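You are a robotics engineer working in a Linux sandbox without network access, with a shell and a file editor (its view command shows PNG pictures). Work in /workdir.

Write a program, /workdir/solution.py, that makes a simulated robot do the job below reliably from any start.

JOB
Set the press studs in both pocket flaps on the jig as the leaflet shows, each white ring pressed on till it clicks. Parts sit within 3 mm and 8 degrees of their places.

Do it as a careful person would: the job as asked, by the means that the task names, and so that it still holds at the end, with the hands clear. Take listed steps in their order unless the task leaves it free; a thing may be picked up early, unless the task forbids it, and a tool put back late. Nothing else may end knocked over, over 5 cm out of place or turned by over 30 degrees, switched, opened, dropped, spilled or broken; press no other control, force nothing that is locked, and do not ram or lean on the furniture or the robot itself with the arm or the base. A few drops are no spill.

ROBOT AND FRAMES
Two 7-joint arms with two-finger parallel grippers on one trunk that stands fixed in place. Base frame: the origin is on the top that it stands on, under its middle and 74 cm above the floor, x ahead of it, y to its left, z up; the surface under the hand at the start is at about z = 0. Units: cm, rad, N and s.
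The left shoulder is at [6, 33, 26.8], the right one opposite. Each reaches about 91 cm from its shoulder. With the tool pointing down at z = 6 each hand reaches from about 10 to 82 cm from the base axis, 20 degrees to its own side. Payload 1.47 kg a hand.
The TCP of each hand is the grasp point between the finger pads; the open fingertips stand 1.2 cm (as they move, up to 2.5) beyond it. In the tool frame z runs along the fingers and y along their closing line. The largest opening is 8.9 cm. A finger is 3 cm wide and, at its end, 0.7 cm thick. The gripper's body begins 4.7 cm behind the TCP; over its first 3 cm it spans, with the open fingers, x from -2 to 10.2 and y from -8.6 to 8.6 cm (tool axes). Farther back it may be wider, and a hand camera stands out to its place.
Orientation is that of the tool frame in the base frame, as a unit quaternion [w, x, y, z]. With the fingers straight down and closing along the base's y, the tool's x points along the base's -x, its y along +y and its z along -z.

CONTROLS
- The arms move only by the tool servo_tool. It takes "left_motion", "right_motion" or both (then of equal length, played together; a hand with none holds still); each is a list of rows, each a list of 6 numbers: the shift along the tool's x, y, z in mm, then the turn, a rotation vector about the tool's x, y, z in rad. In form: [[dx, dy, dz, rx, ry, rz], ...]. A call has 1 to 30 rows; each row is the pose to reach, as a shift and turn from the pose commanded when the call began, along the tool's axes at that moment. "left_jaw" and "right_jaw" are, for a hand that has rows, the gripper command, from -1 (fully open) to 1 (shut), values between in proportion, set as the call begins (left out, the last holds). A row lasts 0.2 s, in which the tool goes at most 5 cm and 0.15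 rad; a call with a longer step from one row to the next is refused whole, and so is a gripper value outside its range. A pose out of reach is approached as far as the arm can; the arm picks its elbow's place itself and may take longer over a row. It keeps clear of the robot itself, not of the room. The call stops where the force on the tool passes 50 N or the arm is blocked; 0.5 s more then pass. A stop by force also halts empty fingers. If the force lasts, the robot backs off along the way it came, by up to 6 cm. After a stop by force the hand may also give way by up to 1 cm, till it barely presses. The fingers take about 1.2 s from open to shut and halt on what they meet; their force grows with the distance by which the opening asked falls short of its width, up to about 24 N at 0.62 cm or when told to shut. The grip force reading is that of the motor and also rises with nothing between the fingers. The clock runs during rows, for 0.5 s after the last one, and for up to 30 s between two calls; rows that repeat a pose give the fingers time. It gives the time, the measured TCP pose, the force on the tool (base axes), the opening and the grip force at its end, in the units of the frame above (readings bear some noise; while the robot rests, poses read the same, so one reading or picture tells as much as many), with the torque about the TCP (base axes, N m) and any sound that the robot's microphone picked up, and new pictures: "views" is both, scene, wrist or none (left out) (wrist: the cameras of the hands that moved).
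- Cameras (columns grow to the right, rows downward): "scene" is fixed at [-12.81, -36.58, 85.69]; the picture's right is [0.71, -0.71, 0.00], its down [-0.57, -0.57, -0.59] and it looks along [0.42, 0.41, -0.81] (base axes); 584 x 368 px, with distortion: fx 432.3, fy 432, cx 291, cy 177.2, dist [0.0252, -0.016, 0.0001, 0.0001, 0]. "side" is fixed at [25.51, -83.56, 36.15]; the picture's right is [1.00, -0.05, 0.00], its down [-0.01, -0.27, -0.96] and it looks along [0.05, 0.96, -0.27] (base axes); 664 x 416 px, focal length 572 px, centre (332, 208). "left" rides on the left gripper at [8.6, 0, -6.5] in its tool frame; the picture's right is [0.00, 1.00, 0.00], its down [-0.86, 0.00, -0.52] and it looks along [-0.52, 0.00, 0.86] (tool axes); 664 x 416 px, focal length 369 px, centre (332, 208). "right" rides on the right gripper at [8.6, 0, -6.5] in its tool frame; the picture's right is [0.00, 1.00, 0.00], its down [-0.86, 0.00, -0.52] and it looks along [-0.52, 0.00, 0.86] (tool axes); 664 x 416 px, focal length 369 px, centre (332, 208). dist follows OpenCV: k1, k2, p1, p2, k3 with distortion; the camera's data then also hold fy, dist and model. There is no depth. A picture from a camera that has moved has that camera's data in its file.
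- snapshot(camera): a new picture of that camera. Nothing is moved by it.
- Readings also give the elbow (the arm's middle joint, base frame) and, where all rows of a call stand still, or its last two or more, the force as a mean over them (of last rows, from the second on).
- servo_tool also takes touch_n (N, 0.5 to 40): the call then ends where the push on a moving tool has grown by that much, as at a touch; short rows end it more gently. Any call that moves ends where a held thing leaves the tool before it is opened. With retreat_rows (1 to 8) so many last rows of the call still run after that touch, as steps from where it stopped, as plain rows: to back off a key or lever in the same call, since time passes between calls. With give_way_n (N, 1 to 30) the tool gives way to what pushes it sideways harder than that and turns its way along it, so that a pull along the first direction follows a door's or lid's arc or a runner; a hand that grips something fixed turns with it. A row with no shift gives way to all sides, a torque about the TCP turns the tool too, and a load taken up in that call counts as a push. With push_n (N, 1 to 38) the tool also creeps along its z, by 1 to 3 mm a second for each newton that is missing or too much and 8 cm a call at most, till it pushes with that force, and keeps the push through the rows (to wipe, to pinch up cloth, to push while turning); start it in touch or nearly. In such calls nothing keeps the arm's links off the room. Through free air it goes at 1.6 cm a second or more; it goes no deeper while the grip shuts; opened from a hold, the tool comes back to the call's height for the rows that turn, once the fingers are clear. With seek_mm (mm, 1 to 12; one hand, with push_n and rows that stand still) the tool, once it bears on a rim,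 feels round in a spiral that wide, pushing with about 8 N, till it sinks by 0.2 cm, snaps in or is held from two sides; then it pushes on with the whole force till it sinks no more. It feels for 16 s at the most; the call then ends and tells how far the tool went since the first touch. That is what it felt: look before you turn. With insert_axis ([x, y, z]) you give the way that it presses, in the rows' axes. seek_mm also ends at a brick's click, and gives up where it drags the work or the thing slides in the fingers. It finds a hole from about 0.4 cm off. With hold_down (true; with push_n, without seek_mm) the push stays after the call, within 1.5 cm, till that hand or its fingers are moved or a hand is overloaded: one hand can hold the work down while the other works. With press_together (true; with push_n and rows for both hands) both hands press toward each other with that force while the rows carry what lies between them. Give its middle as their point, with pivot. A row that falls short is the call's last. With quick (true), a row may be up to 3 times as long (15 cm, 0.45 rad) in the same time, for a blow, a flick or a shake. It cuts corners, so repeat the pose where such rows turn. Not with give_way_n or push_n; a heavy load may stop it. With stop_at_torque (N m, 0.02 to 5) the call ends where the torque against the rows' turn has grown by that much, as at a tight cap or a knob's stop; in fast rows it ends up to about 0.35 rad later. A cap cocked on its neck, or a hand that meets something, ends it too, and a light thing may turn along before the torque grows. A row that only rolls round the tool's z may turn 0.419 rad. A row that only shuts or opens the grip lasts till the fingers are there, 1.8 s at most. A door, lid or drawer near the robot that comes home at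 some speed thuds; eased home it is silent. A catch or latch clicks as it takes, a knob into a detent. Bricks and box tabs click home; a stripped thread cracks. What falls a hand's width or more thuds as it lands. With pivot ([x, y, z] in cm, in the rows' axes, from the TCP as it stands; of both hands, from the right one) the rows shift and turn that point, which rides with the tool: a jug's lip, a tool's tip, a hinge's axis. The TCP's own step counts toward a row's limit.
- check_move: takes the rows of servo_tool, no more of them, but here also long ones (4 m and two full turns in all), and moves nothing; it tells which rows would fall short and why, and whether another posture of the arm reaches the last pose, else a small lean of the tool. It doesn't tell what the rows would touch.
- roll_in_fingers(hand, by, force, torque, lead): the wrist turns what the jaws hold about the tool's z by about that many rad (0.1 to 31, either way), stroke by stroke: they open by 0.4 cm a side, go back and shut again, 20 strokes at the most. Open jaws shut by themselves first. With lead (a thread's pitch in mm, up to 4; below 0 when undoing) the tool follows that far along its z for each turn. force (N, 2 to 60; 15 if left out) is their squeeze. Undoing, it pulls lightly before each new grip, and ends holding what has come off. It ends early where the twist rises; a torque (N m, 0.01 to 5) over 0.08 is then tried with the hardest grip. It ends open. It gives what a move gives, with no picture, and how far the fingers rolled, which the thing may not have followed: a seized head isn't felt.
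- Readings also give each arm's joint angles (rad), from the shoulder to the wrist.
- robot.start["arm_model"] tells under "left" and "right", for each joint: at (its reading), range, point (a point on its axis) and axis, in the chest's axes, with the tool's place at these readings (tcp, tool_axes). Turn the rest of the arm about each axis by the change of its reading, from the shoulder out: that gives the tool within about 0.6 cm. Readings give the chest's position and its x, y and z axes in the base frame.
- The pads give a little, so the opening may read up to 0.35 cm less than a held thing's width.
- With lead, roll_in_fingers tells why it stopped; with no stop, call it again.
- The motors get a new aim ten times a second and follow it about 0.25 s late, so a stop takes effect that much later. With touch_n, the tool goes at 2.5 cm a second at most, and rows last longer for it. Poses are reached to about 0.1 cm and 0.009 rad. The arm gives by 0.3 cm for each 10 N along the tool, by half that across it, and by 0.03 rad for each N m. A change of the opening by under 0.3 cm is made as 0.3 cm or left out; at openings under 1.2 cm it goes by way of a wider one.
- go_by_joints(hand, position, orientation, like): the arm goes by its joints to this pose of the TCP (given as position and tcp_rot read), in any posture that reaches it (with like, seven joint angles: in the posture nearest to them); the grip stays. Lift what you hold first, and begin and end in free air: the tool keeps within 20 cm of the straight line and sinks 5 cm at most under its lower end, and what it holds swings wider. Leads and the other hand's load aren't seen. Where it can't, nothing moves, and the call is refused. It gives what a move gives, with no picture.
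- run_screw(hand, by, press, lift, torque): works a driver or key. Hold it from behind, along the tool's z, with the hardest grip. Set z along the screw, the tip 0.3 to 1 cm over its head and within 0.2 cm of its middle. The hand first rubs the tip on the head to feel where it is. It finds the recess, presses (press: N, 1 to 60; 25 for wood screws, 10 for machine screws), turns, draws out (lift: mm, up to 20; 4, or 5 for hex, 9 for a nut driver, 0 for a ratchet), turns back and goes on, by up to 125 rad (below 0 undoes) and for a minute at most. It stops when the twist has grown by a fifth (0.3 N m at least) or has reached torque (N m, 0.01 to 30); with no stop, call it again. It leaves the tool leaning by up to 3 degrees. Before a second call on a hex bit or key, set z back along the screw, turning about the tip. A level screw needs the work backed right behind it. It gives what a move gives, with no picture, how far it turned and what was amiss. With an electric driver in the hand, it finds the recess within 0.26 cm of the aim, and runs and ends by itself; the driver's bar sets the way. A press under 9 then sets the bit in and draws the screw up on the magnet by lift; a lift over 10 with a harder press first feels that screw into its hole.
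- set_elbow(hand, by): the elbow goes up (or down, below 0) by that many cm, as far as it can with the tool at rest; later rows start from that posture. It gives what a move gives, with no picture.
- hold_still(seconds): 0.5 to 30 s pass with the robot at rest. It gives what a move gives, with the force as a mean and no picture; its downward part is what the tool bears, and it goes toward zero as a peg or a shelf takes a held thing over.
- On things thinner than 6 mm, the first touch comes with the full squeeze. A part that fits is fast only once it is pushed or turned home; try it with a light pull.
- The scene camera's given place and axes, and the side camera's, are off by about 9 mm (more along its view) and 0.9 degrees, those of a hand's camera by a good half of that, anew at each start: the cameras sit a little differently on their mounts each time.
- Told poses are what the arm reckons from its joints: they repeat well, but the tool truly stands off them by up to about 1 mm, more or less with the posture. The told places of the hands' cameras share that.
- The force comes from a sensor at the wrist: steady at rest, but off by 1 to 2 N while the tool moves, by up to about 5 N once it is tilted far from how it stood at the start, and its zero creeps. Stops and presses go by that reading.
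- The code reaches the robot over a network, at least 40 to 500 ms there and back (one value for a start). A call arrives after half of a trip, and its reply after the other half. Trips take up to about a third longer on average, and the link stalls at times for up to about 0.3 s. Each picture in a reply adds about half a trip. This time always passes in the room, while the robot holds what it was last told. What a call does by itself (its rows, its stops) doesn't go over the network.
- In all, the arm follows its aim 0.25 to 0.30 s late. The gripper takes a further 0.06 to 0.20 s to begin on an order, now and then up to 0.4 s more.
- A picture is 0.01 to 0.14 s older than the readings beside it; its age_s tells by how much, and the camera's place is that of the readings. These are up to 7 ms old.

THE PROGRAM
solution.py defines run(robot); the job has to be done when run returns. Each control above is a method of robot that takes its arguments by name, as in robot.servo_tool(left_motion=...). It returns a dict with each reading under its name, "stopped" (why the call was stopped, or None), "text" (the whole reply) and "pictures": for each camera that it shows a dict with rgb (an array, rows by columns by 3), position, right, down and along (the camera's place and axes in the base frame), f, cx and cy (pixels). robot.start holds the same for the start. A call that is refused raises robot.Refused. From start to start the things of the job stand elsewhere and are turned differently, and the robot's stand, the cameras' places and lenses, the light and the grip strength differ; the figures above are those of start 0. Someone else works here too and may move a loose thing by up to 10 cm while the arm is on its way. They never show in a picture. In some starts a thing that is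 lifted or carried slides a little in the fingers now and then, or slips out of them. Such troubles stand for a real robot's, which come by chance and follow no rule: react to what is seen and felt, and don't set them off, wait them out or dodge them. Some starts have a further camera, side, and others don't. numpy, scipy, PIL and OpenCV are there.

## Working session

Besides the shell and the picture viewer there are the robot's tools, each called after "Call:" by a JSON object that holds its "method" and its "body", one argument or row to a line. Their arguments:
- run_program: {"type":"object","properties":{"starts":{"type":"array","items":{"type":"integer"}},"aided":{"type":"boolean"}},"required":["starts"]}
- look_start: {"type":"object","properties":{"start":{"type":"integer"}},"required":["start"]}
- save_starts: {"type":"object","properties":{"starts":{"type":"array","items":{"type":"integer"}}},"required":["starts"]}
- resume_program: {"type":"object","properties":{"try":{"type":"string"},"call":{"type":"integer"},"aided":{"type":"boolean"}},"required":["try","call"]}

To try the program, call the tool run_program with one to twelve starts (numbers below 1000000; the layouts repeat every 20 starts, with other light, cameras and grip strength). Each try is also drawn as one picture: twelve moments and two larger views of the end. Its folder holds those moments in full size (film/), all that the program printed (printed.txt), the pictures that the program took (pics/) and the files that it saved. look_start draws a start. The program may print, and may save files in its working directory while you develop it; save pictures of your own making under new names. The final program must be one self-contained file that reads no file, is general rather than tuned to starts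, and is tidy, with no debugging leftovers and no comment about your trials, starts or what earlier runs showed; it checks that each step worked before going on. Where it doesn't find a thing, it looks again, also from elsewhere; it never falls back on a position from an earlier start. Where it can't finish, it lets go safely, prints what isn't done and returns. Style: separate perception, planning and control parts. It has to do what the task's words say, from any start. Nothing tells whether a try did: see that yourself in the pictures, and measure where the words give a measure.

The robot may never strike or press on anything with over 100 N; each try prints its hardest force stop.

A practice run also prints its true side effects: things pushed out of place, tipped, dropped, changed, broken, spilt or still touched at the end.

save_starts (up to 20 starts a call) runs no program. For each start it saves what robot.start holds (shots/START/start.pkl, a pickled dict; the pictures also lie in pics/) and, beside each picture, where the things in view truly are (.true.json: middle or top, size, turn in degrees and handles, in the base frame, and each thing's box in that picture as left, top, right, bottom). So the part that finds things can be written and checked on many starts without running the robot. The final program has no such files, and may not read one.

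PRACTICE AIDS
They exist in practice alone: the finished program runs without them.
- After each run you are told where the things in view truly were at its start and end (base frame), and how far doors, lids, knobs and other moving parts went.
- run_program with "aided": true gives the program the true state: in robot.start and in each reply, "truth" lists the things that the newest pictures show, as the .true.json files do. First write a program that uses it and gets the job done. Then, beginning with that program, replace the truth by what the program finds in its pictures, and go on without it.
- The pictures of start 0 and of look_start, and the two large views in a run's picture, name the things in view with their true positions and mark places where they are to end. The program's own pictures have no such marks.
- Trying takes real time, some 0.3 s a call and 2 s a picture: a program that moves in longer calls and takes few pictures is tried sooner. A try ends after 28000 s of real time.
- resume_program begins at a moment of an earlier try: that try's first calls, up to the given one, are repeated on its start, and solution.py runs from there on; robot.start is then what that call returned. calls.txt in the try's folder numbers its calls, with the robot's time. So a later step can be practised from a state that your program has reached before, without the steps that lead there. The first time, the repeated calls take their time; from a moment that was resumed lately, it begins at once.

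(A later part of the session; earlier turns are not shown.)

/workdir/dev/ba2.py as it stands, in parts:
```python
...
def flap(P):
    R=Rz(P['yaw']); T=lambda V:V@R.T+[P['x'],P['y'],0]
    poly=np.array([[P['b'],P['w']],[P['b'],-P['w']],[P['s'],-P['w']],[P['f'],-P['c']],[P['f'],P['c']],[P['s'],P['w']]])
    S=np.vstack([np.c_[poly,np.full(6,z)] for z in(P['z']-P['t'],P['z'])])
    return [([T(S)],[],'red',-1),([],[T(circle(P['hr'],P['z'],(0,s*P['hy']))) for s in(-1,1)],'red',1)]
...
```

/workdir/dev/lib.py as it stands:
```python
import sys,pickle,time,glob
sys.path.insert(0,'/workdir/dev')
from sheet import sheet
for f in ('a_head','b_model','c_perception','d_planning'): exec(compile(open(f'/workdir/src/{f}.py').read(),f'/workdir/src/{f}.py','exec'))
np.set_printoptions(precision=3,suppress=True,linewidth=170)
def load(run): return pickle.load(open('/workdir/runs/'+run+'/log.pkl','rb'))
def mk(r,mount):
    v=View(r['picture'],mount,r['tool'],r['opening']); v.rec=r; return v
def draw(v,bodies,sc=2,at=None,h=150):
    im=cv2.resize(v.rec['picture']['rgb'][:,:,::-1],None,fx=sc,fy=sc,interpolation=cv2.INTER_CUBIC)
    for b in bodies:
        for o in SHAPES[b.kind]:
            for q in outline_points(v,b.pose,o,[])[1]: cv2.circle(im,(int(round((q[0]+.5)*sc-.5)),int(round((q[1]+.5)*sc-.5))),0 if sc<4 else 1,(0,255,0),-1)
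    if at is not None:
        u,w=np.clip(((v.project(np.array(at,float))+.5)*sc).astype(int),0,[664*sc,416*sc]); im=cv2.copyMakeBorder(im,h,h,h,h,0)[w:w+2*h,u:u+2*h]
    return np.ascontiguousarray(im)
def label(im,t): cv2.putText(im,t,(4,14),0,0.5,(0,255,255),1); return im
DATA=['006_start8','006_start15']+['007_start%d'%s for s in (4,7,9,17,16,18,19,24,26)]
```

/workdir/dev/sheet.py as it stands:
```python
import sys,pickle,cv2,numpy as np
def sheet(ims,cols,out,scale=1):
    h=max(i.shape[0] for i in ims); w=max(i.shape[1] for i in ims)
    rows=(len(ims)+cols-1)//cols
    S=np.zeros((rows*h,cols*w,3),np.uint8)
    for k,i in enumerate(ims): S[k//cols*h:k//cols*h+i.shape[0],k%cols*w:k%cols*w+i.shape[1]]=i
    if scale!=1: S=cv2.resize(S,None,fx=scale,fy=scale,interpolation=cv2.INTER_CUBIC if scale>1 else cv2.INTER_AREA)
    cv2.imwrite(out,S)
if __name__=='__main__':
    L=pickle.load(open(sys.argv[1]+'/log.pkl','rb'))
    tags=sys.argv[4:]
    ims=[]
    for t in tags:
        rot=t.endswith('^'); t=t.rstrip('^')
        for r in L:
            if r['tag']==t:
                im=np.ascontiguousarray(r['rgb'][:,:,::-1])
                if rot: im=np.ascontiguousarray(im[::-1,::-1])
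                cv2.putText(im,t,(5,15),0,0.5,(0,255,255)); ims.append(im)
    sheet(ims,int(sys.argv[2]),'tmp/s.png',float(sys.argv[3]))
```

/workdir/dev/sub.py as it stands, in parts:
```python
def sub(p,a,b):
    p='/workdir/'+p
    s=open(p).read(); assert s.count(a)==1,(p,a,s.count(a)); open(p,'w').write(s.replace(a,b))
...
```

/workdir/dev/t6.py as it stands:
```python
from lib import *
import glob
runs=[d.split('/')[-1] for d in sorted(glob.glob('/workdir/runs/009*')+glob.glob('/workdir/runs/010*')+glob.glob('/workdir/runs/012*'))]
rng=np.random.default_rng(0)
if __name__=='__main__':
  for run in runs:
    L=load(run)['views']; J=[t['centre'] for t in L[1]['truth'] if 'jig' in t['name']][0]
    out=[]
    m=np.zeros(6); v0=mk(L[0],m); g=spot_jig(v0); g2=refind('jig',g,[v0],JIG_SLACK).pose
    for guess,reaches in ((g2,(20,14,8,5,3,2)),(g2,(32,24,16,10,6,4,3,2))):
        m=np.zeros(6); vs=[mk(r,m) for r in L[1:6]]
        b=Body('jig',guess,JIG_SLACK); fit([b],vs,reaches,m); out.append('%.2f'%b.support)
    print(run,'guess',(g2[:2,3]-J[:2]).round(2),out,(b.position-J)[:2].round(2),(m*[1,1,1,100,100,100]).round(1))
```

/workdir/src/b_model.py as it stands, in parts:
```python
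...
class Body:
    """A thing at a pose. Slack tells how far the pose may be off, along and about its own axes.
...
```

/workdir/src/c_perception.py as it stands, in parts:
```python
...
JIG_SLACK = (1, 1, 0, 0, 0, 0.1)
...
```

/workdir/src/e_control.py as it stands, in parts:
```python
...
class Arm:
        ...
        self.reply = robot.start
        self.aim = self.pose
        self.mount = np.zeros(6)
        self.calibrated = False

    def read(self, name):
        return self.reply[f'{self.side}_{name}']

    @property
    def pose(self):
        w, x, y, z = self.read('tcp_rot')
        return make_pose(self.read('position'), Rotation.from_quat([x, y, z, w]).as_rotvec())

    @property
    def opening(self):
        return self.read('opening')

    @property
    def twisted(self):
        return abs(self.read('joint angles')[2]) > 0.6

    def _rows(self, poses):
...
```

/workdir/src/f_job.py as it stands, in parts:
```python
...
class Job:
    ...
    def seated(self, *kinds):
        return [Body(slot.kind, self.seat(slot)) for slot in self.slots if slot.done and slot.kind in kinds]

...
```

```bash
cd /workdir; cat src/f_job.py
```

```text
# ======================================================================================================
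# The job
# ======================================================================================================

MOST_IDLE_ROUNDS = 10
MOST_REGRASPS = 5
TOUCH = 3.0
SPOT_HEIGHT = {'cap': 1.15, 'ring': 1.3, 'flap': 2.4}
LOOK_OPENING = {'cap': 1.6, 'ring': 3.0, 'flap': 7.2}
LOOK_HEIGHT = {'cap': 8.0, 'ring': 7.5, 'flap': 11.0}
SEAT_TOLERANCE = {'cap': (0.2, 0.3, 0.17), 'ring': (0.25, 0.12, 0.1), 'flap': (0.3, 0.35, 0.07)}
SEAT_SLACK = {'cap': (0.2, 0.2, 0.1, 0.1, 0.1, 0), 'ring': (0.2, 0.2, 0.3, 0.1, 0.1, 0),
              'flap': (0.2, 0.2, 0.3, 0.05, 0.05, 0.05)}
HELD_SLACK = {'cap': (0.05, 0.05, 0.4, 0, 0.03, 0), 'ring': (0.1, 0.05, 0.4, 0, 0.05, 0),
              'flap': (0.1, 0.5, 0.3, 0.1, 0.03, 0.03)}


class Slot:
    """A place on the jig that is to take a cap, a flap or a ring."""

    def __init__(self, kind, x, y):
        self.kind, self.row = kind, x
        self.done, self.pressed = False, False
        self.local = make_pose((x - FLAP_HOLES * (kind == 'flap'), y, SEAT_HEIGHT[kind]))
        side = '' if kind == 'flap' else ' left' if y > 0 else ' right'
        self.name = f"the {'far' if x == max(DIE_ROWS) else 'near'}{side} {kind}"


class Job:
    def __init__(self, robot):
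        self.arms = {side: Arm(robot, side) for side in SIDES}
        self.arm = self.arms['right']
        self.jig = None
        self.caps = [Slot('cap', *die) for die in DIES]
        self.flaps = [Slot('flap', x, 0) for x in sorted(DIE_ROWS)]
        self.rings = [Slot('ring', *die) for die in DIES]
        self.slots = self.caps + self.flaps + self.rings
        self.loose = []
        self.jig_views = []
        self.held, self.grasp = None, None

    # --- The course of the job ---

    def do(self):
        """Looks at the jig and works on its first empty slot, round after round while that brings progress."""
        most_done, idle_rounds = 0, 0
        while idle_rounds < MOST_IDLE_ROUNDS:
            try:
                self.free_hand()
                self.inspect_jig()
                empty = [slot for slot in self.slots if not slot.done]
                if not empty:
                    return
                self.work_on(empty[0])
            except Setback as setback:
                print(f'Trying again: {setback}')
            done = sum(slot.done for slot in self.slots)
            most_done, idle_rounds = max(done, most_done), 0 if done > most_done else idle_rounds + 1

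    def work_on(self, slot):
        if slot.kind == 'cap' and self.under_flap(slot):
            self.fetch('flap')
            self.put_down()
        elif slot.kind == 'ring' and self.ring_on_prong(slot):
            self.press_with_fingertips(slot)
        else:
            self.fetch(slot.kind)
            {'cap': self.seat_cap, 'flap': self.lay_flap, 'ring': self.set_ring}[slot.kind](slot)

    def withdraw(self):
        """Empties the hand, where it is if there is no better place, and lifts it clear."""
        with suppress(Setback):
            self.free_hand()
        with suppress(Setback):
            if self.held is not None:
                self.arm.feel(shifted(self.arm.aim, (0, 0, -self.arm.aim[2, 3])), TOUCH, 0.3)
                self.let_go()
            self.arm.rise(SURVEY_HEIGHT)

    # --- Getting about ---

    def seat(self, slot):
        return self.jig @ slot.local

    def seated(self, *kinds):
        return [Body(slot.kind, self.seat(slot)) for slot in self.slots if slot.done and slot.kind in kinds]

    def others(self, thing):
        """The loose things that were last spotted, but for this one."""
        same = nearest([other for other in self.loose if other.kind == thing.kind], thing.position, 4)
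        return [other for other in self.loose if other is not same]

    def site(self, without=None):
        return Site(self.jig, (self.loose if without is None else self.others(without)) + self.seated(*SPOTTERS))

    def travel(self, goal, opening=None):
        """Goes to a pose at a safe height. A wide turn is made over the jig, where there is room for it."""
        arm = self.arm
        arm.rise(CARRY_HEIGHT)
        rolls = [tool_roll(arm.side, tool) for tool in (arm.aim, goal)]
        if self.jig is not None and abs(rolls[1] - rolls[0]) > 1:
            path = arc_path(arm.side, arm.aim, goal, rolls[0])
            site, points = self.site(), gripper_points(arm.opening)
            if any(site.clearance(apply(path(share), points)) < 0.8 for share in np.linspace(0.1, 0.9, 17)):
                hub = np.r_[self.jig[:2, 3], max(arm.aim[2, 3], goal[2, 3]) + 2]
                for roll in np.clip(rolls, -EASY_ROLL, EASY_ROLL):
                    arm.move(tool_pose(hub, yaw_for_roll(arm.side, hub, roll)))
        arm.move(goal, opening)

    def straighten_at(self, goal):
        """Goes to a pose high over the jig, and there back into the upright posture if the arm has left it."""
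        arm = self.arm
        arm.rise(CARRY_HEIGHT)
        if arm.reaches(goal):
            self.travel(goal, LOOK_OPENING['cap'])
        if arm.twisted or distance(arm.aim[:3, 3], goal[:3, 3]) > 1:
            arm.rise(goal[2, 3])
            arm.move_by_joints(goal)

    def use(self, side):
        """Makes that arm the working one, with the other out of its way."""
        if side == self.arm.side:
            return
        self.travel(view_pose(self.arm.side, self.jig[:3, 3], SIDES[self.arm.side], 0, 22))
        self.arm.move_by_joints(park_pose(self.arm.side))
        self.arm = self.arms[side]
        self.arm.move_by_joints(view_pose(side, self.jig[:3, 3], SIDES[side], 0, 22))
        self.view_jig()

    # --- Looking at the jig ---

    def find_jig(self):
        self.arms['left'].move_by_joints(park_pose('left'))
        self.arm.move_by_joints(survey_pose('right', BENCH_STATIONS[0], 0))
        for *place, yaw in BENCH_STATIONS:
            station = survey_pose(self.arm.side, place, yaw)
            if self.arm.reaches(station):
                self.travel(station, LOOK_OPENING['cap'])
                view = self.arm.look()
                pose = spot_jig(view)
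                if pose is not None:
                    return refind('jig', pose, [view], JIG_SLACK).pose
        raise Setback('the jig was not found')

    def view_jig(self):
        """Takes views of the jig and updates its pose. An arm's first views also calibrate its camera."""
        arm = self.arm
        if self.jig is None:
            self.jig = self.find_jig()
        for plan in [INSPECTION_VIEWS] * arm.calibrated + [CALIBRATION_VIEWS]:
            tools = [view_pose(arm.side, self.jig[:3, 3], yaw_of(self.jig) + SIDES[arm.side] * turn, beyond, height)
                     for turn, beyond, height in plan]
            if effort(arm.side, tools[-1], arm.aim) < effort(arm.side, tools[0], arm.aim):
                tools.reverse()
            self.straighten_at(tools[0])
            views = []
            for tool in tools:
                self.travel(tool, LOOK_OPENING['cap'])
                views.append(arm.look())
            jig = Body('jig', self.jig, JIG_SLACK)
            flaps = [Body('flap', flap.pose, (1, 1, 0, 0, 0, 0.1)) for flap in self.seated('flap')]
            reaches = (8, 4, 3, 2) if plan is INSPECTION_VIEWS else (32, 24, 16, 10, 6, 4, 3, 2)
            fit([jig] + flaps, views, reaches, None if arm.calibrated else arm.mount)
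            if jig.support > 0.65:
                self.jig, arm.calibrated = jig.pose, True
                return views
        if not any(arm.calibrated for arm in self.arms.values()):
            self.jig = None
        raise Setback('the jig was not seen clearly')

    def sits(self, slot, views):
        seat = self.seat(slot)
        thing = refind(slot.kind, seat, views, SEAT_SLACK[slot.kind])
        miss = pose_step(seat, thing.pose)
        sizes = np.hypot(*miss[:2]), abs(miss[2]), np.linalg.norm(miss[3:])
        return thing.support > 0.55 and np.less(sizes, SEAT_TOLERANCE[slot.kind]).all()

    def prong(self, ring_slot, views):
        """The prong that stands through the flap there, or None."""
        cap = self.caps[self.rings.index(ring_slot)]
        prong = refind('prong', self.seat(cap), views, (0.15, 0.15, 0, 0, 0, 0), 5)
        return prong if prong.support > 0.5 and distance(prong.position, self.seat(cap)[:3, 3]) < 0.3 else None

    def inspect_jig(self):
        """Updates which slots are filled. A pressed ring counts if it clicked or sits fully down; it hides its cap."""
        views = self.view_jig()
        for ring in self.rings:
            ring.done = ring.done or (ring.pressed and self.sits(ring, views))
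        for flap in self.flaps:
            studs = [(cap, ring) for cap, ring in zip(self.caps, self.rings) if cap.row == flap.row]
            flap.done = self.sits(flap, views) and (
                flap.done or all(ring.done or self.prong(ring, views) for _, ring in studs))
            for cap, ring in studs:
                cap.done = ring.done or flap.done or self.sits(cap, views)
        self.jig_views = views

    def under_flap(self, slot):
        die = apply(self.seat(slot), circle(CAP_RADIUS, 0))
        return any((view.sample(view.channels['red'], view.project(die)) > FLAP_RED).mean() > 0.15
                   for view in self.jig_views)

    def ring_on_prong(self, slot):
        seat = self.seat(slot)
        ring = refind('ring', shifted(seat, (0, 0, 0.2)), self.jig_views, SEAT_SLACK['ring'], 8)
        miss = pose_step(seat, ring.pose)
        return ring.support > 0.7 and np.hypot(*miss[:2]) < 0.2 and miss[2] < 0.6 and tilt_of(ring.pose) < 0.25

    # --- Finding and taking loose things ---

    def screened(self, view, kind, z=np.inf):
        """The view without the seated things of a kind, and without what on the jig may hide a stud at that height."""
        solids = [solid for body in self.seated(kind) for solid in body.solids]
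        if kind != 'flap' and z < DIE_TOP - 0.1:
            solids += [solid for body in [Body('jig', self.jig)] + self.seated('flap') for solid in body.solids]
        return view.hiding(solids, 3 if kind == 'flap' else 0)

    def spot_loose(self, view):
        """The loose things in a view, each at the height of what it seems to lie on."""
        site, things = Site(self.jig, self.seated('flap')), []
        for kind, spotter in SPOTTERS.items():
            for thing in spotter(self.screened(view, kind), SPOT_HEIGHT[kind]):
                pixel, grounds = view.project(thing.position), np.arange(4.2, -0.05, -0.1)
                points = np.array([view.at_height(pixel, z) for z in grounds + thing.underside])
                lying = points[np.argmax(grounds < site.height(points) + 0.05)]
                if kind != 'flap' or lying[2] > thing.position[2]:
                    thing.pose[:3, 3] = lying
                if site.may_hold(thing.position) and nearest(self.seated(kind), thing.position, 1) is None:
                    things.append(thing)
        return things

    def search(self, kind):
        """Yields loose things of a kind from one station after the other, the nearest to the jig first."""
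        for x, y, yaw in JIG_STATIONS:
            station = survey_pose(self.arm.side, apply(self.jig, (x, y, 0)), yaw)
            if self.arm.reaches(station):
                self.travel(station, LOOK_OPENING['cap'])
                self.loose = self.spot_loose(self.arm.look())
                yield from sorted((thing for thing in self.loose if thing.kind == kind), key=lambda thing: (
                    distance(thing.position, self.jig[:3, 3]) + 100 * overreach(self.arm.side, thing.position)))

    def look_closely(self, rough):
        """Measures a spotted thing from two directions, and from further ones till it shows clearly; or None."""
        arm, kind, place = self.arm, rough.kind, rough.position
        views, spots, best = [], [], None
        while len(views) < 4 and (best is None or best.support < 0.75):
            tools = plan_looks(self.site(), arm.side, arm.aim, place, LOOK_HEIGHT[kind], LOOK_OPENING[kind], views)
            tool = next((tool for tool in tools if arm.reaches(tool)), None)
            if tool is None and len(views) < 2:
                raise OutOfReach(f'the camera cannot get near a {kind}')
            if tool is None:
                break
            self.travel(tool, LOOK_OPENING[kind])
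            view = arm.look()
            seen = SPOTTERS[kind](self.screened(view, kind), place[2])
            spots.append(nearest(seen, place, 6 if kind == 'flap' else 2.5) or rough)
            views.append(self.screened(view, kind, place[2]))
            thing = measure(spots[-2:], views[-2:]) if len(views) > 1 else None
            if thing is not None and (best is None or thing.support > best.support):
                best = thing
        return best

    def fetch(self, kind):
        """Ends with a thing of that kind ready in the hand. One that is held amiss is put down and taken anew."""
        tried = []
        for rough in self.search(kind):
            if nearest(tried, rough.position, 1) is None:
                tried.append(rough)
                for _ in range(MOST_REGRASPS):
                    if not self.take(rough):
                        break
                    if is_ready(self.held):
                        return
                    rough = self.put_down()
        raise Setback(f'no {kind} could be taken')

    def take(self, rough):
        """Picks a spotted thing up with whichever arm can; tells whether it is in the hand."""
        for side in sides_for(rough.position):
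            self.use(side)
            with suppress(OutOfReach):
                thing = self.look_closely(rough)
                return thing is not None and self.take_measured(thing)
        return False

    def take_measured(self, thing):
        arm, site = self.arm, self.site(without=thing)
        grasps = plan_grasps(site, arm.side, arm.aim, thing)
        for grasp in grasps:
            if arm.reaches(at_least(grasp.tool, self.above(thing)), grasp.tool):
                return self.pick(thing, grasp)
        if grasps:
            raise OutOfReach(f'the fingers cannot get to a {thing.kind}')
        if thing.kind != 'flap':
            self.shove(thing, site)
        return False

    def shove(self, stud, site):
        """Pushes a stud that leaves the fingers no room toward open ground, where it has to be looked for anew."""
        arm = self.arm
        for start, end in plan_shoves(site, arm.side, arm.aim, stud):
            if arm.reaches(at_least(start, CARRY_HEIGHT), start, end):
                self.travel(at_least(start, CARRY_HEIGHT), 0)
                if not arm.feel(start, TOUCH, 0.4):
                    arm.feel(end, TOUCH, 0.2)
                raise Setback(f'a {stud.kind} had to be pushed free')

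    @staticmethod
    def above(thing):
        return max(CARRY_HEIGHT, thing.position[2] + 7)

    def pick(self, thing, grasp):
        """Takes a last look, then grips and lifts. Tells whether the thing was still there."""
        arm = self.arm
        self.travel(at_least(grasp.tool, self.above(thing)), grasp.opening)
        view = self.screened(arm.look(), thing.kind, thing.position[2])
        again = refind(thing.kind, thing.pose, [view], (0.1, 0.1, 0.03, 0, 0, 0))
        if again.support < 0.5:
            return False
        tool = shifted(grasp.tool, (again.position - thing.position) * [1, 1, 0])
        if arm.feel(tool, 5.0, 0.4) and arm.pose[2, 3] > tool[2, 3] + 0.2:
            raise Setback(f'the fingers met something beside the {thing.kind}')
        arm.set_fingers(grasp.squeeze)
        self.held, self.grasp = Body(thing.kind, np.linalg.solve(arm.pose, again.pose)), grasp
        self.held.pose[1, 3] = 0
        if thing.kind != 'flap' and is_ready(self.held):
            self.held.pose = tool_pose(self.held.position, 0)
        self.loose = self.others(thing)
        self.check_hold()
        arm.rise(self.above(thing))
        self.check_hold()
        return True

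    def holding(self):
        return self.held is not None and -0.17 < self.arm.opening - self.grasp.width < 0.3

    def check_hold(self):
        if not self.holding():
            raise Setback(f'the {self.held.kind} is not in the fingers')

    def let_go(self):
        self.arm.set_fingers(self.grasp.width + 0.9)
        self.held = None
        self.arm.rise(CARRY_HEIGHT)

    def put_down(self):
        """Sets the held thing on a free place, a flap on free rails; returns it as it should lie there."""
        arm, kind, grip = self.arm, self.held.kind, self.held.pose
        if kind == 'flap':
            homes = [self.jig @ make_pose((x, y, 2.42)) for x, y in FLAP_RAILS]
            others = [thing for thing in self.loose if thing.kind == 'flap']
            tools = [tool_for(home, grip) for home in homes if nearest(others, home[:3, 3], 10) is None]
        else:
            tools = plan_set_downs(self.site(), arm.side, arm.aim, self.held, self.grasp.width + 0.9)
        for tool in tools:
            if arm.reaches(at_least(tool, CARRY_HEIGHT), tool):
                self.travel(at_least(tool, CARRY_HEIGHT))
                arm.move(shifted(tool, (0, 0, 1)))
                arm.feel(tool, TOUCH)
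                self.let_go()
                if abs(lean_of(tool)) > 0.4:
                    self.straighten_at(view_pose(arm.side, self.jig[:3, 3], yaw_of(tool), 0, 15))
                thing = Body(kind, level_pose(apply(tool, grip[:3, 3])))
                thing.pose[2, 3] = Site(self.jig).height(thing.position)[0] + thing.underside
                return thing
        raise Setback(f'there is no place to put the {kind} down')

    def free_hand(self):
        if self.holding():
            self.put_down()
        elif self.held is not None:
            self.let_go()

    # --- Putting things in their slots ---

    def carry_over(self, slot, yaw):
        """Brings the held thing over its slot and measures how it now sits in the fingers; returns that view."""
        arm, seat = self.arm, self.seat(slot)
        tool = tool_pose(seat[:3, 3], yaw) @ make_pose(-self.held.pose[:3, 3])
        self.travel(at_least(tool, CARRY_HEIGHT))
        self.check_hold()
        view = arm.look()
        thing = refind(slot.kind, view.tool @ self.held.pose, [view], HELD_SLACK[slot.kind], 12)
        if thing.support < 0.4:
            raise Setback(f'the {slot.kind} is not seen in the fingers as it was taken')
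        self.held.pose = np.linalg.solve(view.tool, thing.pose)
        return view

    def lower_to(self, tool, start, beyond):
        """Lowers from so far above that pose till a touch; returns how high above the pose the tool ends."""
        self.arm.move(shifted(tool, (0, 0, start)))
        self.arm.feel(shifted(tool, (0, 0, -beyond)), TOUCH)
        return self.arm.pose[2, 3] - tool[2, 3]

    def level_tool(self, position):
        """The tool, turned as it is, with the held thing at that position."""
        return tool_pose(position, yaw_of(self.arm.aim)) @ make_pose(-self.held.pose[:3, 3])

    def seat_cap(self, slot):
        seat = self.seat(slot)[:3, 3]
        self.carry_over(slot, easy_yaw(self.arm.side, seat, yaw_of(self.jig)))
        self.lower_to(self.level_tool(seat), 0.8, 0.4)
        self.let_go()

    def lay_flap(self, slot):
        seat = self.seat(slot)
        self.carry_over(slot, yaw_of(tool_for(seat, self.held.pose)))
        self.lower_to(tool_for(seat, self.held.pose), 1.6, 0.1)
        self.let_go()

    def set_ring(self, slot):
        arm, seat = self.arm, self.seat(slot)[:3, 3]
        yaw = easy_yaw(arm.side, seat, yaw_of(arm.aim))
        for _ in range(3):
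            view = self.carry_over(slot, yaw)
            prong = self.prong(slot, [view.hiding(Body('ring', view.tool @ self.held.pose).solids)])
            if prong is None:
                raise Setback('the prong is not seen under the ring')
            tool = self.level_tool((*prong.position[:2], seat[2]))
            if self.lower_to(tool, 1.4, 0.2) < 0.6:
                slot.pressed, slot.done = True, arm.press(20, 30)
                self.let_go()
                return
        raise Setback('the ring does not go over the prong')

    def press_with_fingertips(self, slot):
        arm, top = self.arm, self.seat(slot)[:3, 3] + [0, 0, RING_HALF]
        tool = pinch(top, easy_yaw(arm.side, top, yaw_of(arm.aim)), 0, 0, 0, 0)
        self.travel(at_least(tool, CARRY_HEIGHT), 0)
        self.lower_to(tool, 1.2, 0.3)
        slot.pressed, slot.done = True, arm.press(25, 36)
        arm.rise(CARRY_HEIGHT)


def run(robot):
    job = Job(robot)
    try:
        job.do()
    finally:
        job.withdraw()
    missing = [slot.name for slot in job.slots if not slot.done]
    print('Not done: ' + ', '.join(missing) if missing else 'All four press studs are set.')
```

```bash
cd /workdir; cat dev/dbg.py dev/build.sh dev/ok.py dev/tr.sh dev/sub.py; ls runs | tail -12
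```

```text
# ---- development tracing ----
import pickle as _pk, traceback as _tb
np.set_printoptions(precision=2, suppress=True, linewidth=200)
_LOG, _TR, _ST = [], [], dict(depth=0, calls=0, clock=0, truth=None, tag='', job=None)
def _t(*a): _TR.append('%3d %5.0f ' % (_ST['calls'], _ST['clock']) + ' ' * _ST['depth'] + ' '.join(map(str, a)))
def _f(x):
    if isinstance(x, Body): return '<%s %s yaw %.0f tilt %.1f sup %.2f>' % (x.kind, x.position, np.degrees(yaw_of(x.pose)), np.degrees(tilt_of(x.pose)), x.support)
    if isinstance(x, Slot): return x.name
    if isinstance(x, Grasp): return '<grasp %s open %.1f cost %.1f>' % (_f(x.tool), x.opening, x.cost)
    if isinstance(x, View): return 'v%d' % x.index
    if isinstance(x, np.ndarray) and x.shape == (4, 4): return '%s y%.0f l%.0f' % (x[:3, 3], np.degrees(yaw_of(x)), np.degrees(lean_of(x)) if x[2, 2] < 0.5 else 0)
    if isinstance(x, (list, tuple)): return '[' + ' '.join(_f(e) for e in x[:6]) + ']'
    if isinstance(x, float): return '%.2f' % x
    return str(x)
def _trace(owner, name, quiet=False):
    fn = owner[name] if isinstance(owner, dict) else getattr(owner, name)
    def w(*a, **k):
        args = ' '.join(_f(x) for x in a if not isinstance(x, (Job, Arm, Site)))
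        if not quiet: _t(name, args); _ST['depth'] += 1; old = _ST['tag']; _ST['tag'] = name
        try:
            r = fn(*a, **k)
        except Exception as e:
            _t('!!', name, repr(e)); raise
        finally:
            if not quiet: _ST['depth'] -= 1; _ST['tag'] = old
        if quiet: _t(name, args, '->', _f(r))
        elif r is not None: _t(' ->', _f(r))
        if name == 'inspect_jig': _t(' state', ''.join(s.kind[0] if s.done else '-' for s in a[0].slots), 'jig', _f(a[0].jig), 'mount', (a[0].arm.mount * [1, 1, 1, 100, 100, 100]))
        if name in ('carry_over', 'pick') and a[0].held is not None: _t(' grip', a[0].held.position, 'axis', a[0].held.pose[:3, 2])
        return r
    if isinstance(owner, dict): owner[name] = w
    else: setattr(owner, name, w)
for _n in 'work_on withdraw use find_jig inspect_jig look_closely fetch take shove pick put_down carry_over lower_to press_with_fingertips let_go'.split(): _trace(Job, _n)
_trace(Job, 'spot_loose', True)
_fit0 = fit
def refind(kind, pose, views, slack, reach=6, _r=refind):
    b = _r(kind, pose, views, slack, reach)
    if b.support > 0.25 or _ST['tag'] != 'inspect_jig': _t('refind', _f(views), _f(b), 'step', pose_step(pose, b.pose))
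    _LOG[views[-1].index].setdefault('bodies', []).append((b.kind, b.pose, b.support))
    return b
def fit(bodies, views, reaches, mount=None):
    _fit0(bodies, views, reaches, mount)
    if bodies[0].kind == 'jig' and len(views) > 1: _t('fit', _f(views), _f(bodies))
def _look(self, _l=Arm.look):
    v = _l(self); v.index = len(_LOG); r = _ST['snap']
    _LOG.append(dict(picture=dict(r['pictures'][self.side]), tool=v.tool, opening=self.opening, side=self.side, truth=r.get('truth'), tag=_ST['tag'], mount=self.mount, call=_ST['calls']))
    if r.get('truth') and _ST['tag'] in ('carry_over', 'pick'):
        T = [t for t in r['truth'] if t['name'].split()[-1] in ('cap', 'ring', 'flap') and distance(t['centre'], v.tool[:3, 3]) < 2.5]
        _t('truth', [(t['name'].split()[-1], t['centre'], t['tilt'], apply(np.linalg.inv(v.tool), np.array(t['centre']) - [0, 0, .45 * t['name'].endswith('cap')])) for t in T if t['centre'][2] > 4.4 or _ST['tag'] == 'pick'])
    for t in r.get('truth') or []:
        if t['name'].split()[-1] in ('cap', 'ring', 'flap') and t['tilt'] > 4 and _ST['tag'] in ('look_closely', 'fetch') and (key := (t['name'], *np.round(t['centre']))) not in _ST.setdefault('seen', set()):
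            _ST['seen'].add(key); _t('TILTED', t['name'].split()[-1], t['centre'], t['tilt'])
    return v
Arm.look = _look
def _inject(fn, k):
    job = _ST['job']; h = 'left' if 'left_motion' in k else 'right'; rows = k[h + '_motion']
    if job.held is None or len(k) > 1 or len(rows) < 5 or _ST['tag'] not in ('pick', 'carry_over') or not _DROPS.get(job.held.kind): return fn(**k)
    if _ST['rng'].random() > (0.2 if _ST['tag'] == 'pick' else 0.55): return fn(**k)
    _DROPS[job.held.kind] -= 1
    i = int(_ST['rng'].integers(2, len(rows) - 1)); P = [make_pose(np.array(r[:3]) / 10, r[3:]) for r in rows]
    fn(**{h + '_motion': rows[:i]}); _ST['calls'] += 1
    rest = [pose_step(P[i - 1], p) * [10, 10, 10, 1, 1, 1] for p in P[i:i + 4]]
    r = dict(fn(**{h + '_motion': [x.tolist() for x in rest], h + '_jaw': 1 - 2 * (job.grasp.width + 0.7) / FULL_OPENING}))
    r['stopped'] = 'DROP ' + job.held.kind; r[h + '_opening'] = 0.0
    return r
def _init(self, robot, _i=Job.__init__):
    _i(self, robot); _ST['job'] = self; _ST['rng'] = np.random.default_rng(int(abs(robot.start['pictures']['scene']['position'][0]) * 1000) + _SEED)
Job.__init__ = _init
class _Proxy:
    def __init__(s, r): s._r = r; s.start = r.start; s.Refused = r.Refused
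    def __getattr__(s, n):
        fn = getattr(s._r, n)
        def w(**k):
            _ST['calls'] += 1
            try: r = _inject(fn, k) if n == 'servo_tool' else fn(**k)
            except s._r.Refused as e:
                _t('REFUSED', n, str(e)[:200]); raise
            if n == 'snapshot': _ST['snap'] = r
            elif n == 'check_move':
                if 'every row' not in r['text']: _t('check:', r['text'][:150].replace('\n', ' '))
            else:
                _ST['clock'] = r['clock']; h = k.get('hand') or ('left' if 'left_motion' in k else 'right')
                _ST.setdefault('joints', []).append((_ST['calls'], h, r[h + '_position'], r[h + '_elbow'], r[h + '_joint angles']))
                if r['stopped'] or r.get('heard') or 'push_n' in k or n != 'servo_tool' or len(k[h + '_motion']) == 1:
                    _t(n, h, r[h + '_position'], 'F', r[h + '_contact_force'], 'w', r[h + '_opening'], r[h + '_grasp_force'], 'el', r[h + '_elbow'], np.round(r[h + '_joint angles'], 1) if n != 'servo_tool' else '', str(r['stopped'])[:110], r.get('heard') or '')
            return r
        return w
_run0 = run
def run(robot):
    try: _run0(_Proxy(robot))
    except Exception: _t(_tb.format_exc()); raise
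    finally:
        open('trace.txt', 'w').write('\n'.join(_TR) + '\n'); _pk.dump(dict(views=_LOG, joints=_ST.get('joints')), open('log.pkl', 'wb'))
#!/bin/bash
# build.sh final | build.sh [caps flaps rings [seed]]  (numbers of injected drops)
cd /workdir; cat src/[a-f]_*.py > solution.py
[ "$1" != final ] && { cat dev/dbg.py; echo "_DROPS = dict(cap=${1:-0}, flap=${2:-0}, ring=${3:-0}); _SEED = ${4:-0}"; } >> solution.py
python3 -B -c "import solution" && wc -l solution.py
# summary of runs: python3 dev/ok.py PREFIX
import sys,glob,re,collections
for d in sorted(glob.glob('/workdir/runs/%s*'%sys.argv[1]),key=lambda d:(d.split('/')[-1][:3],int(d.split('start')[-1].split('_')[0]))):
    try: T=open(d+'/trace.txt').read().splitlines()
    except: continue
    ev=[]
    for l in T:
        w=l.split()
        if len(w)>3 and w[2]=='!!' and w[3] in('work_on','inspect_jig'): ev.append(w[0]+':'+re.sub(r"stopped in row \d+ \(\w+ hand\): ",'',l.split('Setback(')[-1])[1:30].rstrip("')"))
        if 'TILTED' in l: ev.append(' '.join(w[:1]+w[3:]))
        if 'REFUSED' in l or 'Traceback' in l: ev.append(l[:80])
    c=collections.Counter(l.split()[2] for l in T if len(l.split())>2)
    print(d.split('/')[-1],T[-1].split()[:2],'work',c['work_on'],'look',c['look_closely'],'pick',c['pick'],'put',c['put_down'],'joint',c['go_by_joints'],'tip',c['press_with_fingertips'],*ev,sep=' ')
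#!/bin/bash
# usage: tr.sh RUN from to  (call numbers)
awk -v a=$2 -v b=$3 '$1>=a && $1<=b' /workdir/runs/$1/trace.txt | sed -e 's/ yaw -\?0 tilt 0.0 sup 0.00//g' -e 's/stopped in row \([0-9]*\) ([a-z]* hand): the force on the tool changed.*/TOUCH r\1/' -e 's/ el \[[^]]*\]//' -e 's/  */ /g' | cut -c1-${4:-170}
def sub(p,a,b):
    p='/workdir/'+p
    s=open(p).read(); assert s.count(a)==1,(p,a,s.count(a)); open(p,'w').write(s.replace(a,b))
A,B,C,D,E_,F='src/a_head.py','src/b_model.py','src/c_perception.py','src/d_planning.py','src/e_control.py','src/f_job.py'
def between(F,a,b,new):
    p='/workdir/'+F; s=open(p).read(); i=s.index(a); j=s.index(b,i); open(p,'w').write(s[:i]+new+s[j:])
014_start20
014_start23
014_start25
014_start33
015_start2
015_start7
016_start14
016_start20
016_start22
016_start23
016_start32
016_start39
```

```bash
cd /workdir/dev; cat > e9.py <<'EOF'
from sub import *
sub(F, """            jig = Body('jig', self.jig, JIG_SLACK)
            flaps = [Body('flap', flap.pose, (1, 1, 0, 0, 0, 0.1)) for flap in self.seated('flap')]
""", """            slack = np.array(JIG_SLACK) * (0.1 if self.jig_known and not arm.calibrated else 1)
            jig = Body('jig', self.jig, slack)
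            flaps = [Body('flap', flap.pose, slack) for flap in self.seated('flap')]
""")
sub(F, """        if not any(arm.calibrated for arm in self.arms.values()):
            self.jig = None
""", """        if not self.jig_known:
            self.jig = None
""")
sub(F, """    def find_jig(self):
""", """    @property
    def jig_known(self):
        return any(arm.calibrated for arm in self.arms.values())

    def find_jig(self):
""")
EOF
python3 e9.py; python3 t6.py 2>&1 | tail -12; ./build.sh 0 2 3 0
```

```text
012_start10 guess [0.55 0.03] ['0.94', '0.94'] [-0.    0.08] [ 0.2 -0.5  0.1 -0.1 -0.4 -1. ]
012_start11 guess [0.14 0.37] ['0.88', '0.88'] [ 0.07 -0.05] [-0.8  0.4  0.9  1.8  0.9 -0.5]
012_start12 guess [ 0.36 -0.09] ['0.92', '0.92'] [-0.06  0.03] [-0.   0.1 -0.7  0.8  0.1 -1. ]
012_start13 guess [-0.24  0.14] ['0.92', '0.92'] [-0.04 -0.06] [-0.   0.4  0.6  0.3  0.2 -1.2]
012_start14 guess [0.2  0.25] ['0.91', '0.91'] [-0.06  0.  ] [-0.2 -0.2  0.3  0.1 -0.2 -0.1]
012_start15 guess [-0.21 -0.39] ['0.88', '0.88'] [ 0.07 -0.08] [ 0.  -0.2  0.2 -1.2  0.9  0.8]
012_start16 guess [ 0.09 -0.35] ['0.93', '0.93'] [0.14 0.14] [ 0.3 -0.2  0.4  0.   0.1 -1.2]
012_start17 guess [0.29 0.62] ['0.86', '0.86'] [0.05 0.02] [-0.6 -0.1  0.8  0.1  0.  -0.1]
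012_start18 guess [0.23 0.44] ['0.92', '0.92'] [-0.01  0.11] [-0.3  0.1 -0.9 -0.  -0.9  0.8]
012_start19 guess [-0.44 -0.07] ['0.88', '0.88'] [-0.    0.07] [ 0.4  0.1  1.1 -0.3 -0.1  0.3]
012_start5 guess [0.69 0.1 ] ['0.91', '0.91'] [0.02 0.04] [-0.2 -0.4 -0.5  0.3  0.   0.7]
012_start6 guess [-0.9   0.11] ['0.43', '0.85'] [0.07 0.03] [ 0.3  0.4  1.5 -0.9 -0.2  0.1]
1549 solution.py
```

```bash
cd /workdir/dev; cat t6.py; cat lib.py
```

```text
from lib import *
import glob
runs=[d.split('/')[-1] for d in sorted(glob.glob('/workdir/runs/009*')+glob.glob('/workdir/runs/010*')+glob.glob('/workdir/runs/012*'))]
rng=np.random.default_rng(0)
if __name__=='__main__':
  for run in runs:
    L=load(run)['views']; J=[t['centre'] for t in L[1]['truth'] if 'jig' in t['name']][0]
    out=[]
    m=np.zeros(6); v0=mk(L[0],m); g=spot_jig(v0); g2=refind('jig',g,[v0],JIG_SLACK).pose
    for guess,reaches in ((g2,(20,14,8,5,3,2)),(g2,(32,24,16,10,6,4,3,2))):
        m=np.zeros(6); vs=[mk(r,m) for r in L[1:6]]
        b=Body('jig',guess,JIG_SLACK); fit([b],vs,reaches,m); out.append('%.2f'%b.support)
    print(run,'guess',(g2[:2,3]-J[:2]).round(2),out,(b.position-J)[:2].round(2),(m*[1,1,1,100,100,100]).round(1))
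import sys,pickle,time,glob
sys.path.insert(0,'/workdir/dev')
from sheet import sheet
for f in ('a_head','b_model','c_perception','d_planning'): exec(compile(open(f'/workdir/src/{f}.py').read(),f'/workdir/src/{f}.py','exec'))
np.set_printoptions(precision=3,suppress=True,linewidth=170)
def load(run): return pickle.load(open('/workdir/runs/'+run+'/log.pkl','rb'))
def mk(r,mount):
    v=View(r['picture'],mount,r['tool'],r['opening']); v.rec=r; return v
def draw(v,bodies,sc=2,at=None,h=150):
    im=cv2.resize(v.rec['picture']['rgb'][:,:,::-1],None,fx=sc,fy=sc,interpolation=cv2.INTER_CUBIC)
    for b in bodies:
        for o in SHAPES[b.kind]:
            for q in outline_points(v,b.pose,o,[])[1]: cv2.circle(im,(int(round((q[0]+.5)*sc-.5)),int(round((q[1]+.5)*sc-.5))),0 if sc<4 else 1,(0,255,0),-1)
    if at is not None:
        u,w=np.clip(((v.project(np.array(at,float))+.5)*sc).astype(int),0,[664*sc,416*sc]); im=cv2.copyMakeBorder(im,h,h,h,h,0)[w:w+2*h,u:u+2*h]
    return np.ascontiguousarray(im)
def label(im,t): cv2.putText(im,t,(4,14),0,0.5,(0,255,255),1); return im
DATA=['006_start8','006_start15']+['007_start%d'%s for s in (4,7,9,17,16,18,19,24,26)]
```

Call:
{"method": "run_program", "body": {
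  "starts": [22,20,23,32],
  "aided": true
}}

```text
start 22: the program ran to its end; ended at 876 s after 528 calls; force stops 0; side effects: none; picture: runs/017_start22/film.png
truly, at the start (base frame, cm): sewn pocket flap middle [42.2, 19.5, 2.4], turned -87.0 degrees; sewn pocket flap middle [42.2, -18.5, 2.4], turned -93.0 degrees; stud cap middle [18.5, -0.7, 0.7], turned -18.0 degrees; stud cap middle [28.6, 27.6, 1.6], turned -31.0 degrees; stud cap middle [49.3, 17.0, 1.6], turned 178.0 degrees; stud cap middle [49.3, 10.3, 1.6], turned 168.0 degrees; stud ring middle [25.7, -15.0, 1.9], turned -90.0 degrees; stud ring middle [25.7, -21.0, 1.9], turned -90.0 degrees; stud ring middle [31.7, -15.0, 1.9], turned -90.0 degrees; stud ring middle [31.7, -21.0, 1.9], turned -90.0 degrees; press stud leaflet middle [63.5, 1.5, 13.3], turned -90.0 degrees; press stud board middle [36.2, 0.5, 1.2], turned -90.0 degrees; stud jig middle [31.2, 0.5, 2.5], turned -90.0 degrees
truly, at the end (base frame, cm): sewn pocket flap middle [27.2, 0.5, 3.8], turned -90.0 degrees; sewn pocket flap middle [35.7, 0.5, 3.8], turned -90.0 degrees; stud cap middle [26.0, -2.6, 4.0], turned 141.0 degrees; stud cap middle [26.0, 3.8, 4.0], turned 10.0 degrees; stud cap middle [34.5, -2.7, 4.0], turned -130.0 degrees; stud cap middle [34.5, 3.7, 4.0], turned -132.0 degrees; stud ring middle [34.5, -2.7, 4.3], turned -91.0 degrees; stud ring middle [26.0, -2.6, 4.3], turned -86.0 degrees; stud ring middle [34.5, 3.7, 4.3], turned -131.0 degrees; stud ring middle [26.0, 3.8, 4.3], turned -93.0 degrees; stud jig middle [31.2, 0.5, 2.5], turned -90.0 degrees; press stud board middle [36.2, 0.5, 1.2], turned -90.0 degrees; press stud leaflet middle [63.5, 1.5, 13.3],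 turned -90.0 degrees
Trying again: DROP flap
Trying again: DROP flap
Trying again: DROP ring
Trying again: DROP ring
Trying again: DROP ring
All four press studs are set.

start 20: the program ran to its end; ended at 859 s after 547 calls; force stops 0; side effects: none; picture: runs/017_start20/film.png
truly, at the start (base frame, cm): sewn pocket flap middle [37.2, 14.5, 2.4], turned -87.0 degrees; sewn pocket flap middle [37.2, -23.5, 2.4], turned -93.0 degrees; stud cap middle [19.3, 22.8, 1.6], turned 38.0 degrees; stud cap middle [11.2, -12.9, 0.7], turned 34.0 degrees; stud cap middle [26.7, 17.0, 2.4], turned -90.0 degrees; stud cap middle [43.7, 13.9, 1.6], turned 101.0 degrees; stud ring middle [20.7, -20.0, 1.9], turned -90.0 degrees; stud ring middle [20.7, -26.0, 1.9], turned -90.0 degrees; stud ring middle [26.7, -20.0, 1.9], turned -90.0 degrees; stud ring middle [26.7, -26.0, 1.9], turned -90.0 degrees; stud jig middle [26.2, -4.5, 2.5], turned -90.0 degrees; press stud board middle [31.2, -4.5, 1.2], turned -90.0 degrees; press stud leaflet middle [58.9, -5.2, 13.3], turned -91.0 degrees
truly, at the end (base frame, cm): sewn pocket flap middle [30.6, -4.3, 3.8], turned -89.0 degrees; sewn pocket flap middle [22.2, -4.5, 3.8], turned -90.0 degrees; stud cap middle [21.0, -7.8, 4.0], turned 169.0 degrees; stud cap middle [21.0, -1.3, 4.0], turned 73.0 degrees; stud cap middle [29.4, -1.2, 4.0], turned -48.0 degrees; stud cap middle [29.4, -7.6, 4.0], turned 153.0 degrees; stud ring middle [21.0, -1.3, 4.3], turned -101.0 degrees; stud ring middle [21.0, -7.8, 4.3], turned -88.0 degrees; stud ring middle [29.4, -1.2, 4.3], turned -86.0 degrees; stud ring middle [29.4, -7.6, 4.3], turned -91.0 degrees; stud jig middle [26.2, -4.5, 2.5], turned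 -90.0 degrees; press stud board middle [31.2, -4.5, 1.2], turned -90.0 degrees; press stud leaflet middle [58.9, -5.2, 13.3], turned -91.0 degrees
Trying again: DROP flap
Trying again: DROP flap
Trying again: DROP ring
Trying again: DROP ring
Trying again: DROP ring
All four press studs are set.

start 23: the program ran to its end; ended at 857 s after 496 calls; force stops 0; side effects: none; picture: runs/017_start23/film.png
truly, at the start (base frame, cm): sewn pocket flap middle [37.2, 14.5, 2.4], turned -87.0 degrees; sewn pocket flap middle [37.2, -23.5, 2.4], turned -93.0 degrees; stud cap middle [17.7, 16.0, 1.6], turned -172.0 degrees; stud cap middle [25.0, 17.5, 1.6], turned 23.0 degrees; stud cap middle [43.6, -6.1, 1.6], turned -19.0 degrees; stud cap middle [38.8, 1.9, 1.6], turned 1.0 degrees; stud ring middle [20.7, -20.0, 1.9], turned -90.0 degrees; stud ring middle [20.7, -26.0, 1.9], turned -90.0 degrees; stud ring middle [26.7, -20.0, 1.9], turned -90.0 degrees; stud ring middle [26.7, -26.0, 1.9], turned -90.0 degrees; press stud leaflet middle [59.1, -3.1, 13.3], turned -90.0 degrees; press stud board middle [31.2, -4.5, 1.2], turned -90.0 degrees; stud jig middle [26.2, -4.5, 2.5], turned -90.0 degrees
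truly, at the end (base frame, cm): sewn pocket flap middle [22.2, -4.4, 3.8], turned -90.0 degrees; sewn pocket flap middle [30.5, -4.5, 3.8], turned -90.0 degrees; stud cap middle [21.0, -7.6, 4.0], turned -110.0 degrees; stud cap middle [21.0, -1.2, 4.0], turned -158.0 degrees; stud cap middle [29.4, -7.7, 4.0], turned 43.0 degrees; stud cap middle [29.4, -1.3, 4.0], turned 61.0 degrees; stud ring middle [29.4, -7.7, 4.3], turned -90.0 degrees; stud ring middle [21.0, -7.6, 4.3], turned -88.0 degrees; stud ring middle [29.4, -1.3, 4.3], turned -84.0 degrees; stud ring middle [21.0, -1.2, 4.3], turned -86.0 degrees; stud jig middle [26.2, -4.5, 2.5], turned -90.0 degrees; press stud board middle [31.2, -4.5, 1.2], turned -90.0 degrees; press stud leaflet middle [59.1, -3.1, 13.3], turned -90.0 degrees
Trying again: the cap is not in the fingers
Trying again: DROP flap
Trying again: DROP flap
Trying again: DROP ring
Trying again: DROP ring
Trying again: DROP ring
All four press studs are set.

start 32: the program ran to its end; ended at 858 s after 575 calls; force stops 0; side effects: none; picture: runs/017_start32/film.png
truly, at the start (base frame, cm): sewn pocket flap middle [42.2, 19.5, 2.4], turned -87.0 degrees; sewn pocket flap middle [42.2, -18.5, 2.4], turned -93.0 degrees; stud cap middle [17.0, 1.0, 0.7], turned -26.0 degrees; stud cap middle [21.5, 13.5, 1.6], turned 137.0 degrees; stud cap middle [48.4, 9.9, 1.6], turned 89.0 degrees; stud cap middle [44.6, 1.2, 1.6], turned -95.0 degrees; stud ring middle [25.7, -15.0, 1.9], turned -90.0 degrees; stud ring middle [25.7, -21.0, 1.9], turned -90.0 degrees; stud ring middle [31.7, -15.0, 1.9], turned -90.0 degrees; stud ring middle [31.7, -21.0, 1.9], turned -90.0 degrees; stud jig middle [31.2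, 0.5, 2.5], turned -90.0 degrees; press stud board middle [36.2, 0.5, 1.2], turned -90.0 degrees; press stud leaflet middle [64.8, 1.0, 13.3], turned -91.0 degrees
truly, at the end (base frame, cm): sewn pocket flap middle [27.2, 0.4, 3.8], turned -90.0 degrees; sewn pocket flap middle [35.7, 0.6, 3.8], turned -90.0 degrees; stud cap middle [26.0, 3.7, 4.0], turned 46.0 degrees; stud cap middle [26.0, -2.7, 4.0], turned 168.0 degrees; stud cap middle [34.5, -2.6, 4.0], turned 142.0 degrees; stud cap middle [34.5, 3.8, 4.0], turned -51.0 degrees; stud ring middle [26.0, 3.7, 4.3], turned -122.0 degrees; stud ring middle [26.0, -2.7, 4.3], turned -87.0 degrees; stud ring middle [34.5, 3.8, 4.3], turned -105.0 degrees; stud ring middle [34.5, -2.6, 4.3], turned -100.0 degrees; stud jig middle [31.2, 0.5, 2.5], turned -90.0 degrees; press stud board middle [36.2, 0.5, 1.2], turned -90.0 degrees; press stud leaflet middle [64.8, 1.0, 13.3], turned -91.0 degrees
Trying again: DROP flap
Trying again: DROP flap
Trying again: DROP ring
Trying again: DROP ring
Trying again: DROP ring
Trying again: the ring does not go over the prong
Trying again: the fingers met something beside the ring
All four press studs are set.
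```

```bash
cd /workdir/dev; python3 ok.py 017; grep -n "does not go over\|met something" ../runs/017_start32/trace.txt | cut -c1-120
```

```text
017_start20 ['546', '855'] work 16 look 19 pick 17 put 2 joint 11 tip 0 162:DROP flap 185:DROP flap 194 flap [30.0, -11.1, 3.5] 22 394:DROP ring 419:DROP ring 451:DROP ring
017_start22 ['527', '872'] work 16 look 20 pick 18 put 3 joint 6 tip 0 145:DROP flap 154 flap [36.9, 13.0, 2.5] 18 213:DROP flap 222 flap [35.8, 0.2, 4.6] 7 294:DROP ring 303 ring [34.6, 3.1, 4.7] 34 369:DROP ring 490:DROP ring
017_start23 ['495', '853'] work 16 look 18 pick 17 put 1 joint 11 tip 0 115:the cap is not in the fingers 182:DROP flap 191 flap [34.1, 11.2, 2.0] 18 249:DROP flap 298:DROP ring 363:DROP ring 424:DROP ring
017_start32 ['574', '854'] work 17 look 22 pick 20 put 4 joint 6 tip 0 173:DROP flap 182 flap [37.8, -3.3, 4.2] 8 213:DROP flap 262:DROP ring 271 ring [34.3, 3.2, 4.7] 37 336:DROP ring 361:DROP ring 370 ring [34.1, -3.3, 4.7] 32 414:the ring does not go over the 430 ring [33.9, -3.5, 4.6] 25 461:the fingers met something bes
433:414   606  !! work_on Setback('the ring does not go over the prong')
472:461   677     !! pick Setback('the fingers met something beside the ring')
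473:461   677    !! take Setback('the fingers met something beside the ring')
474:461   677   !! fetch Setback('the fingers met something beside the ring')
475:461   677  !! work_on Setback('the fingers met something beside the ring')
```

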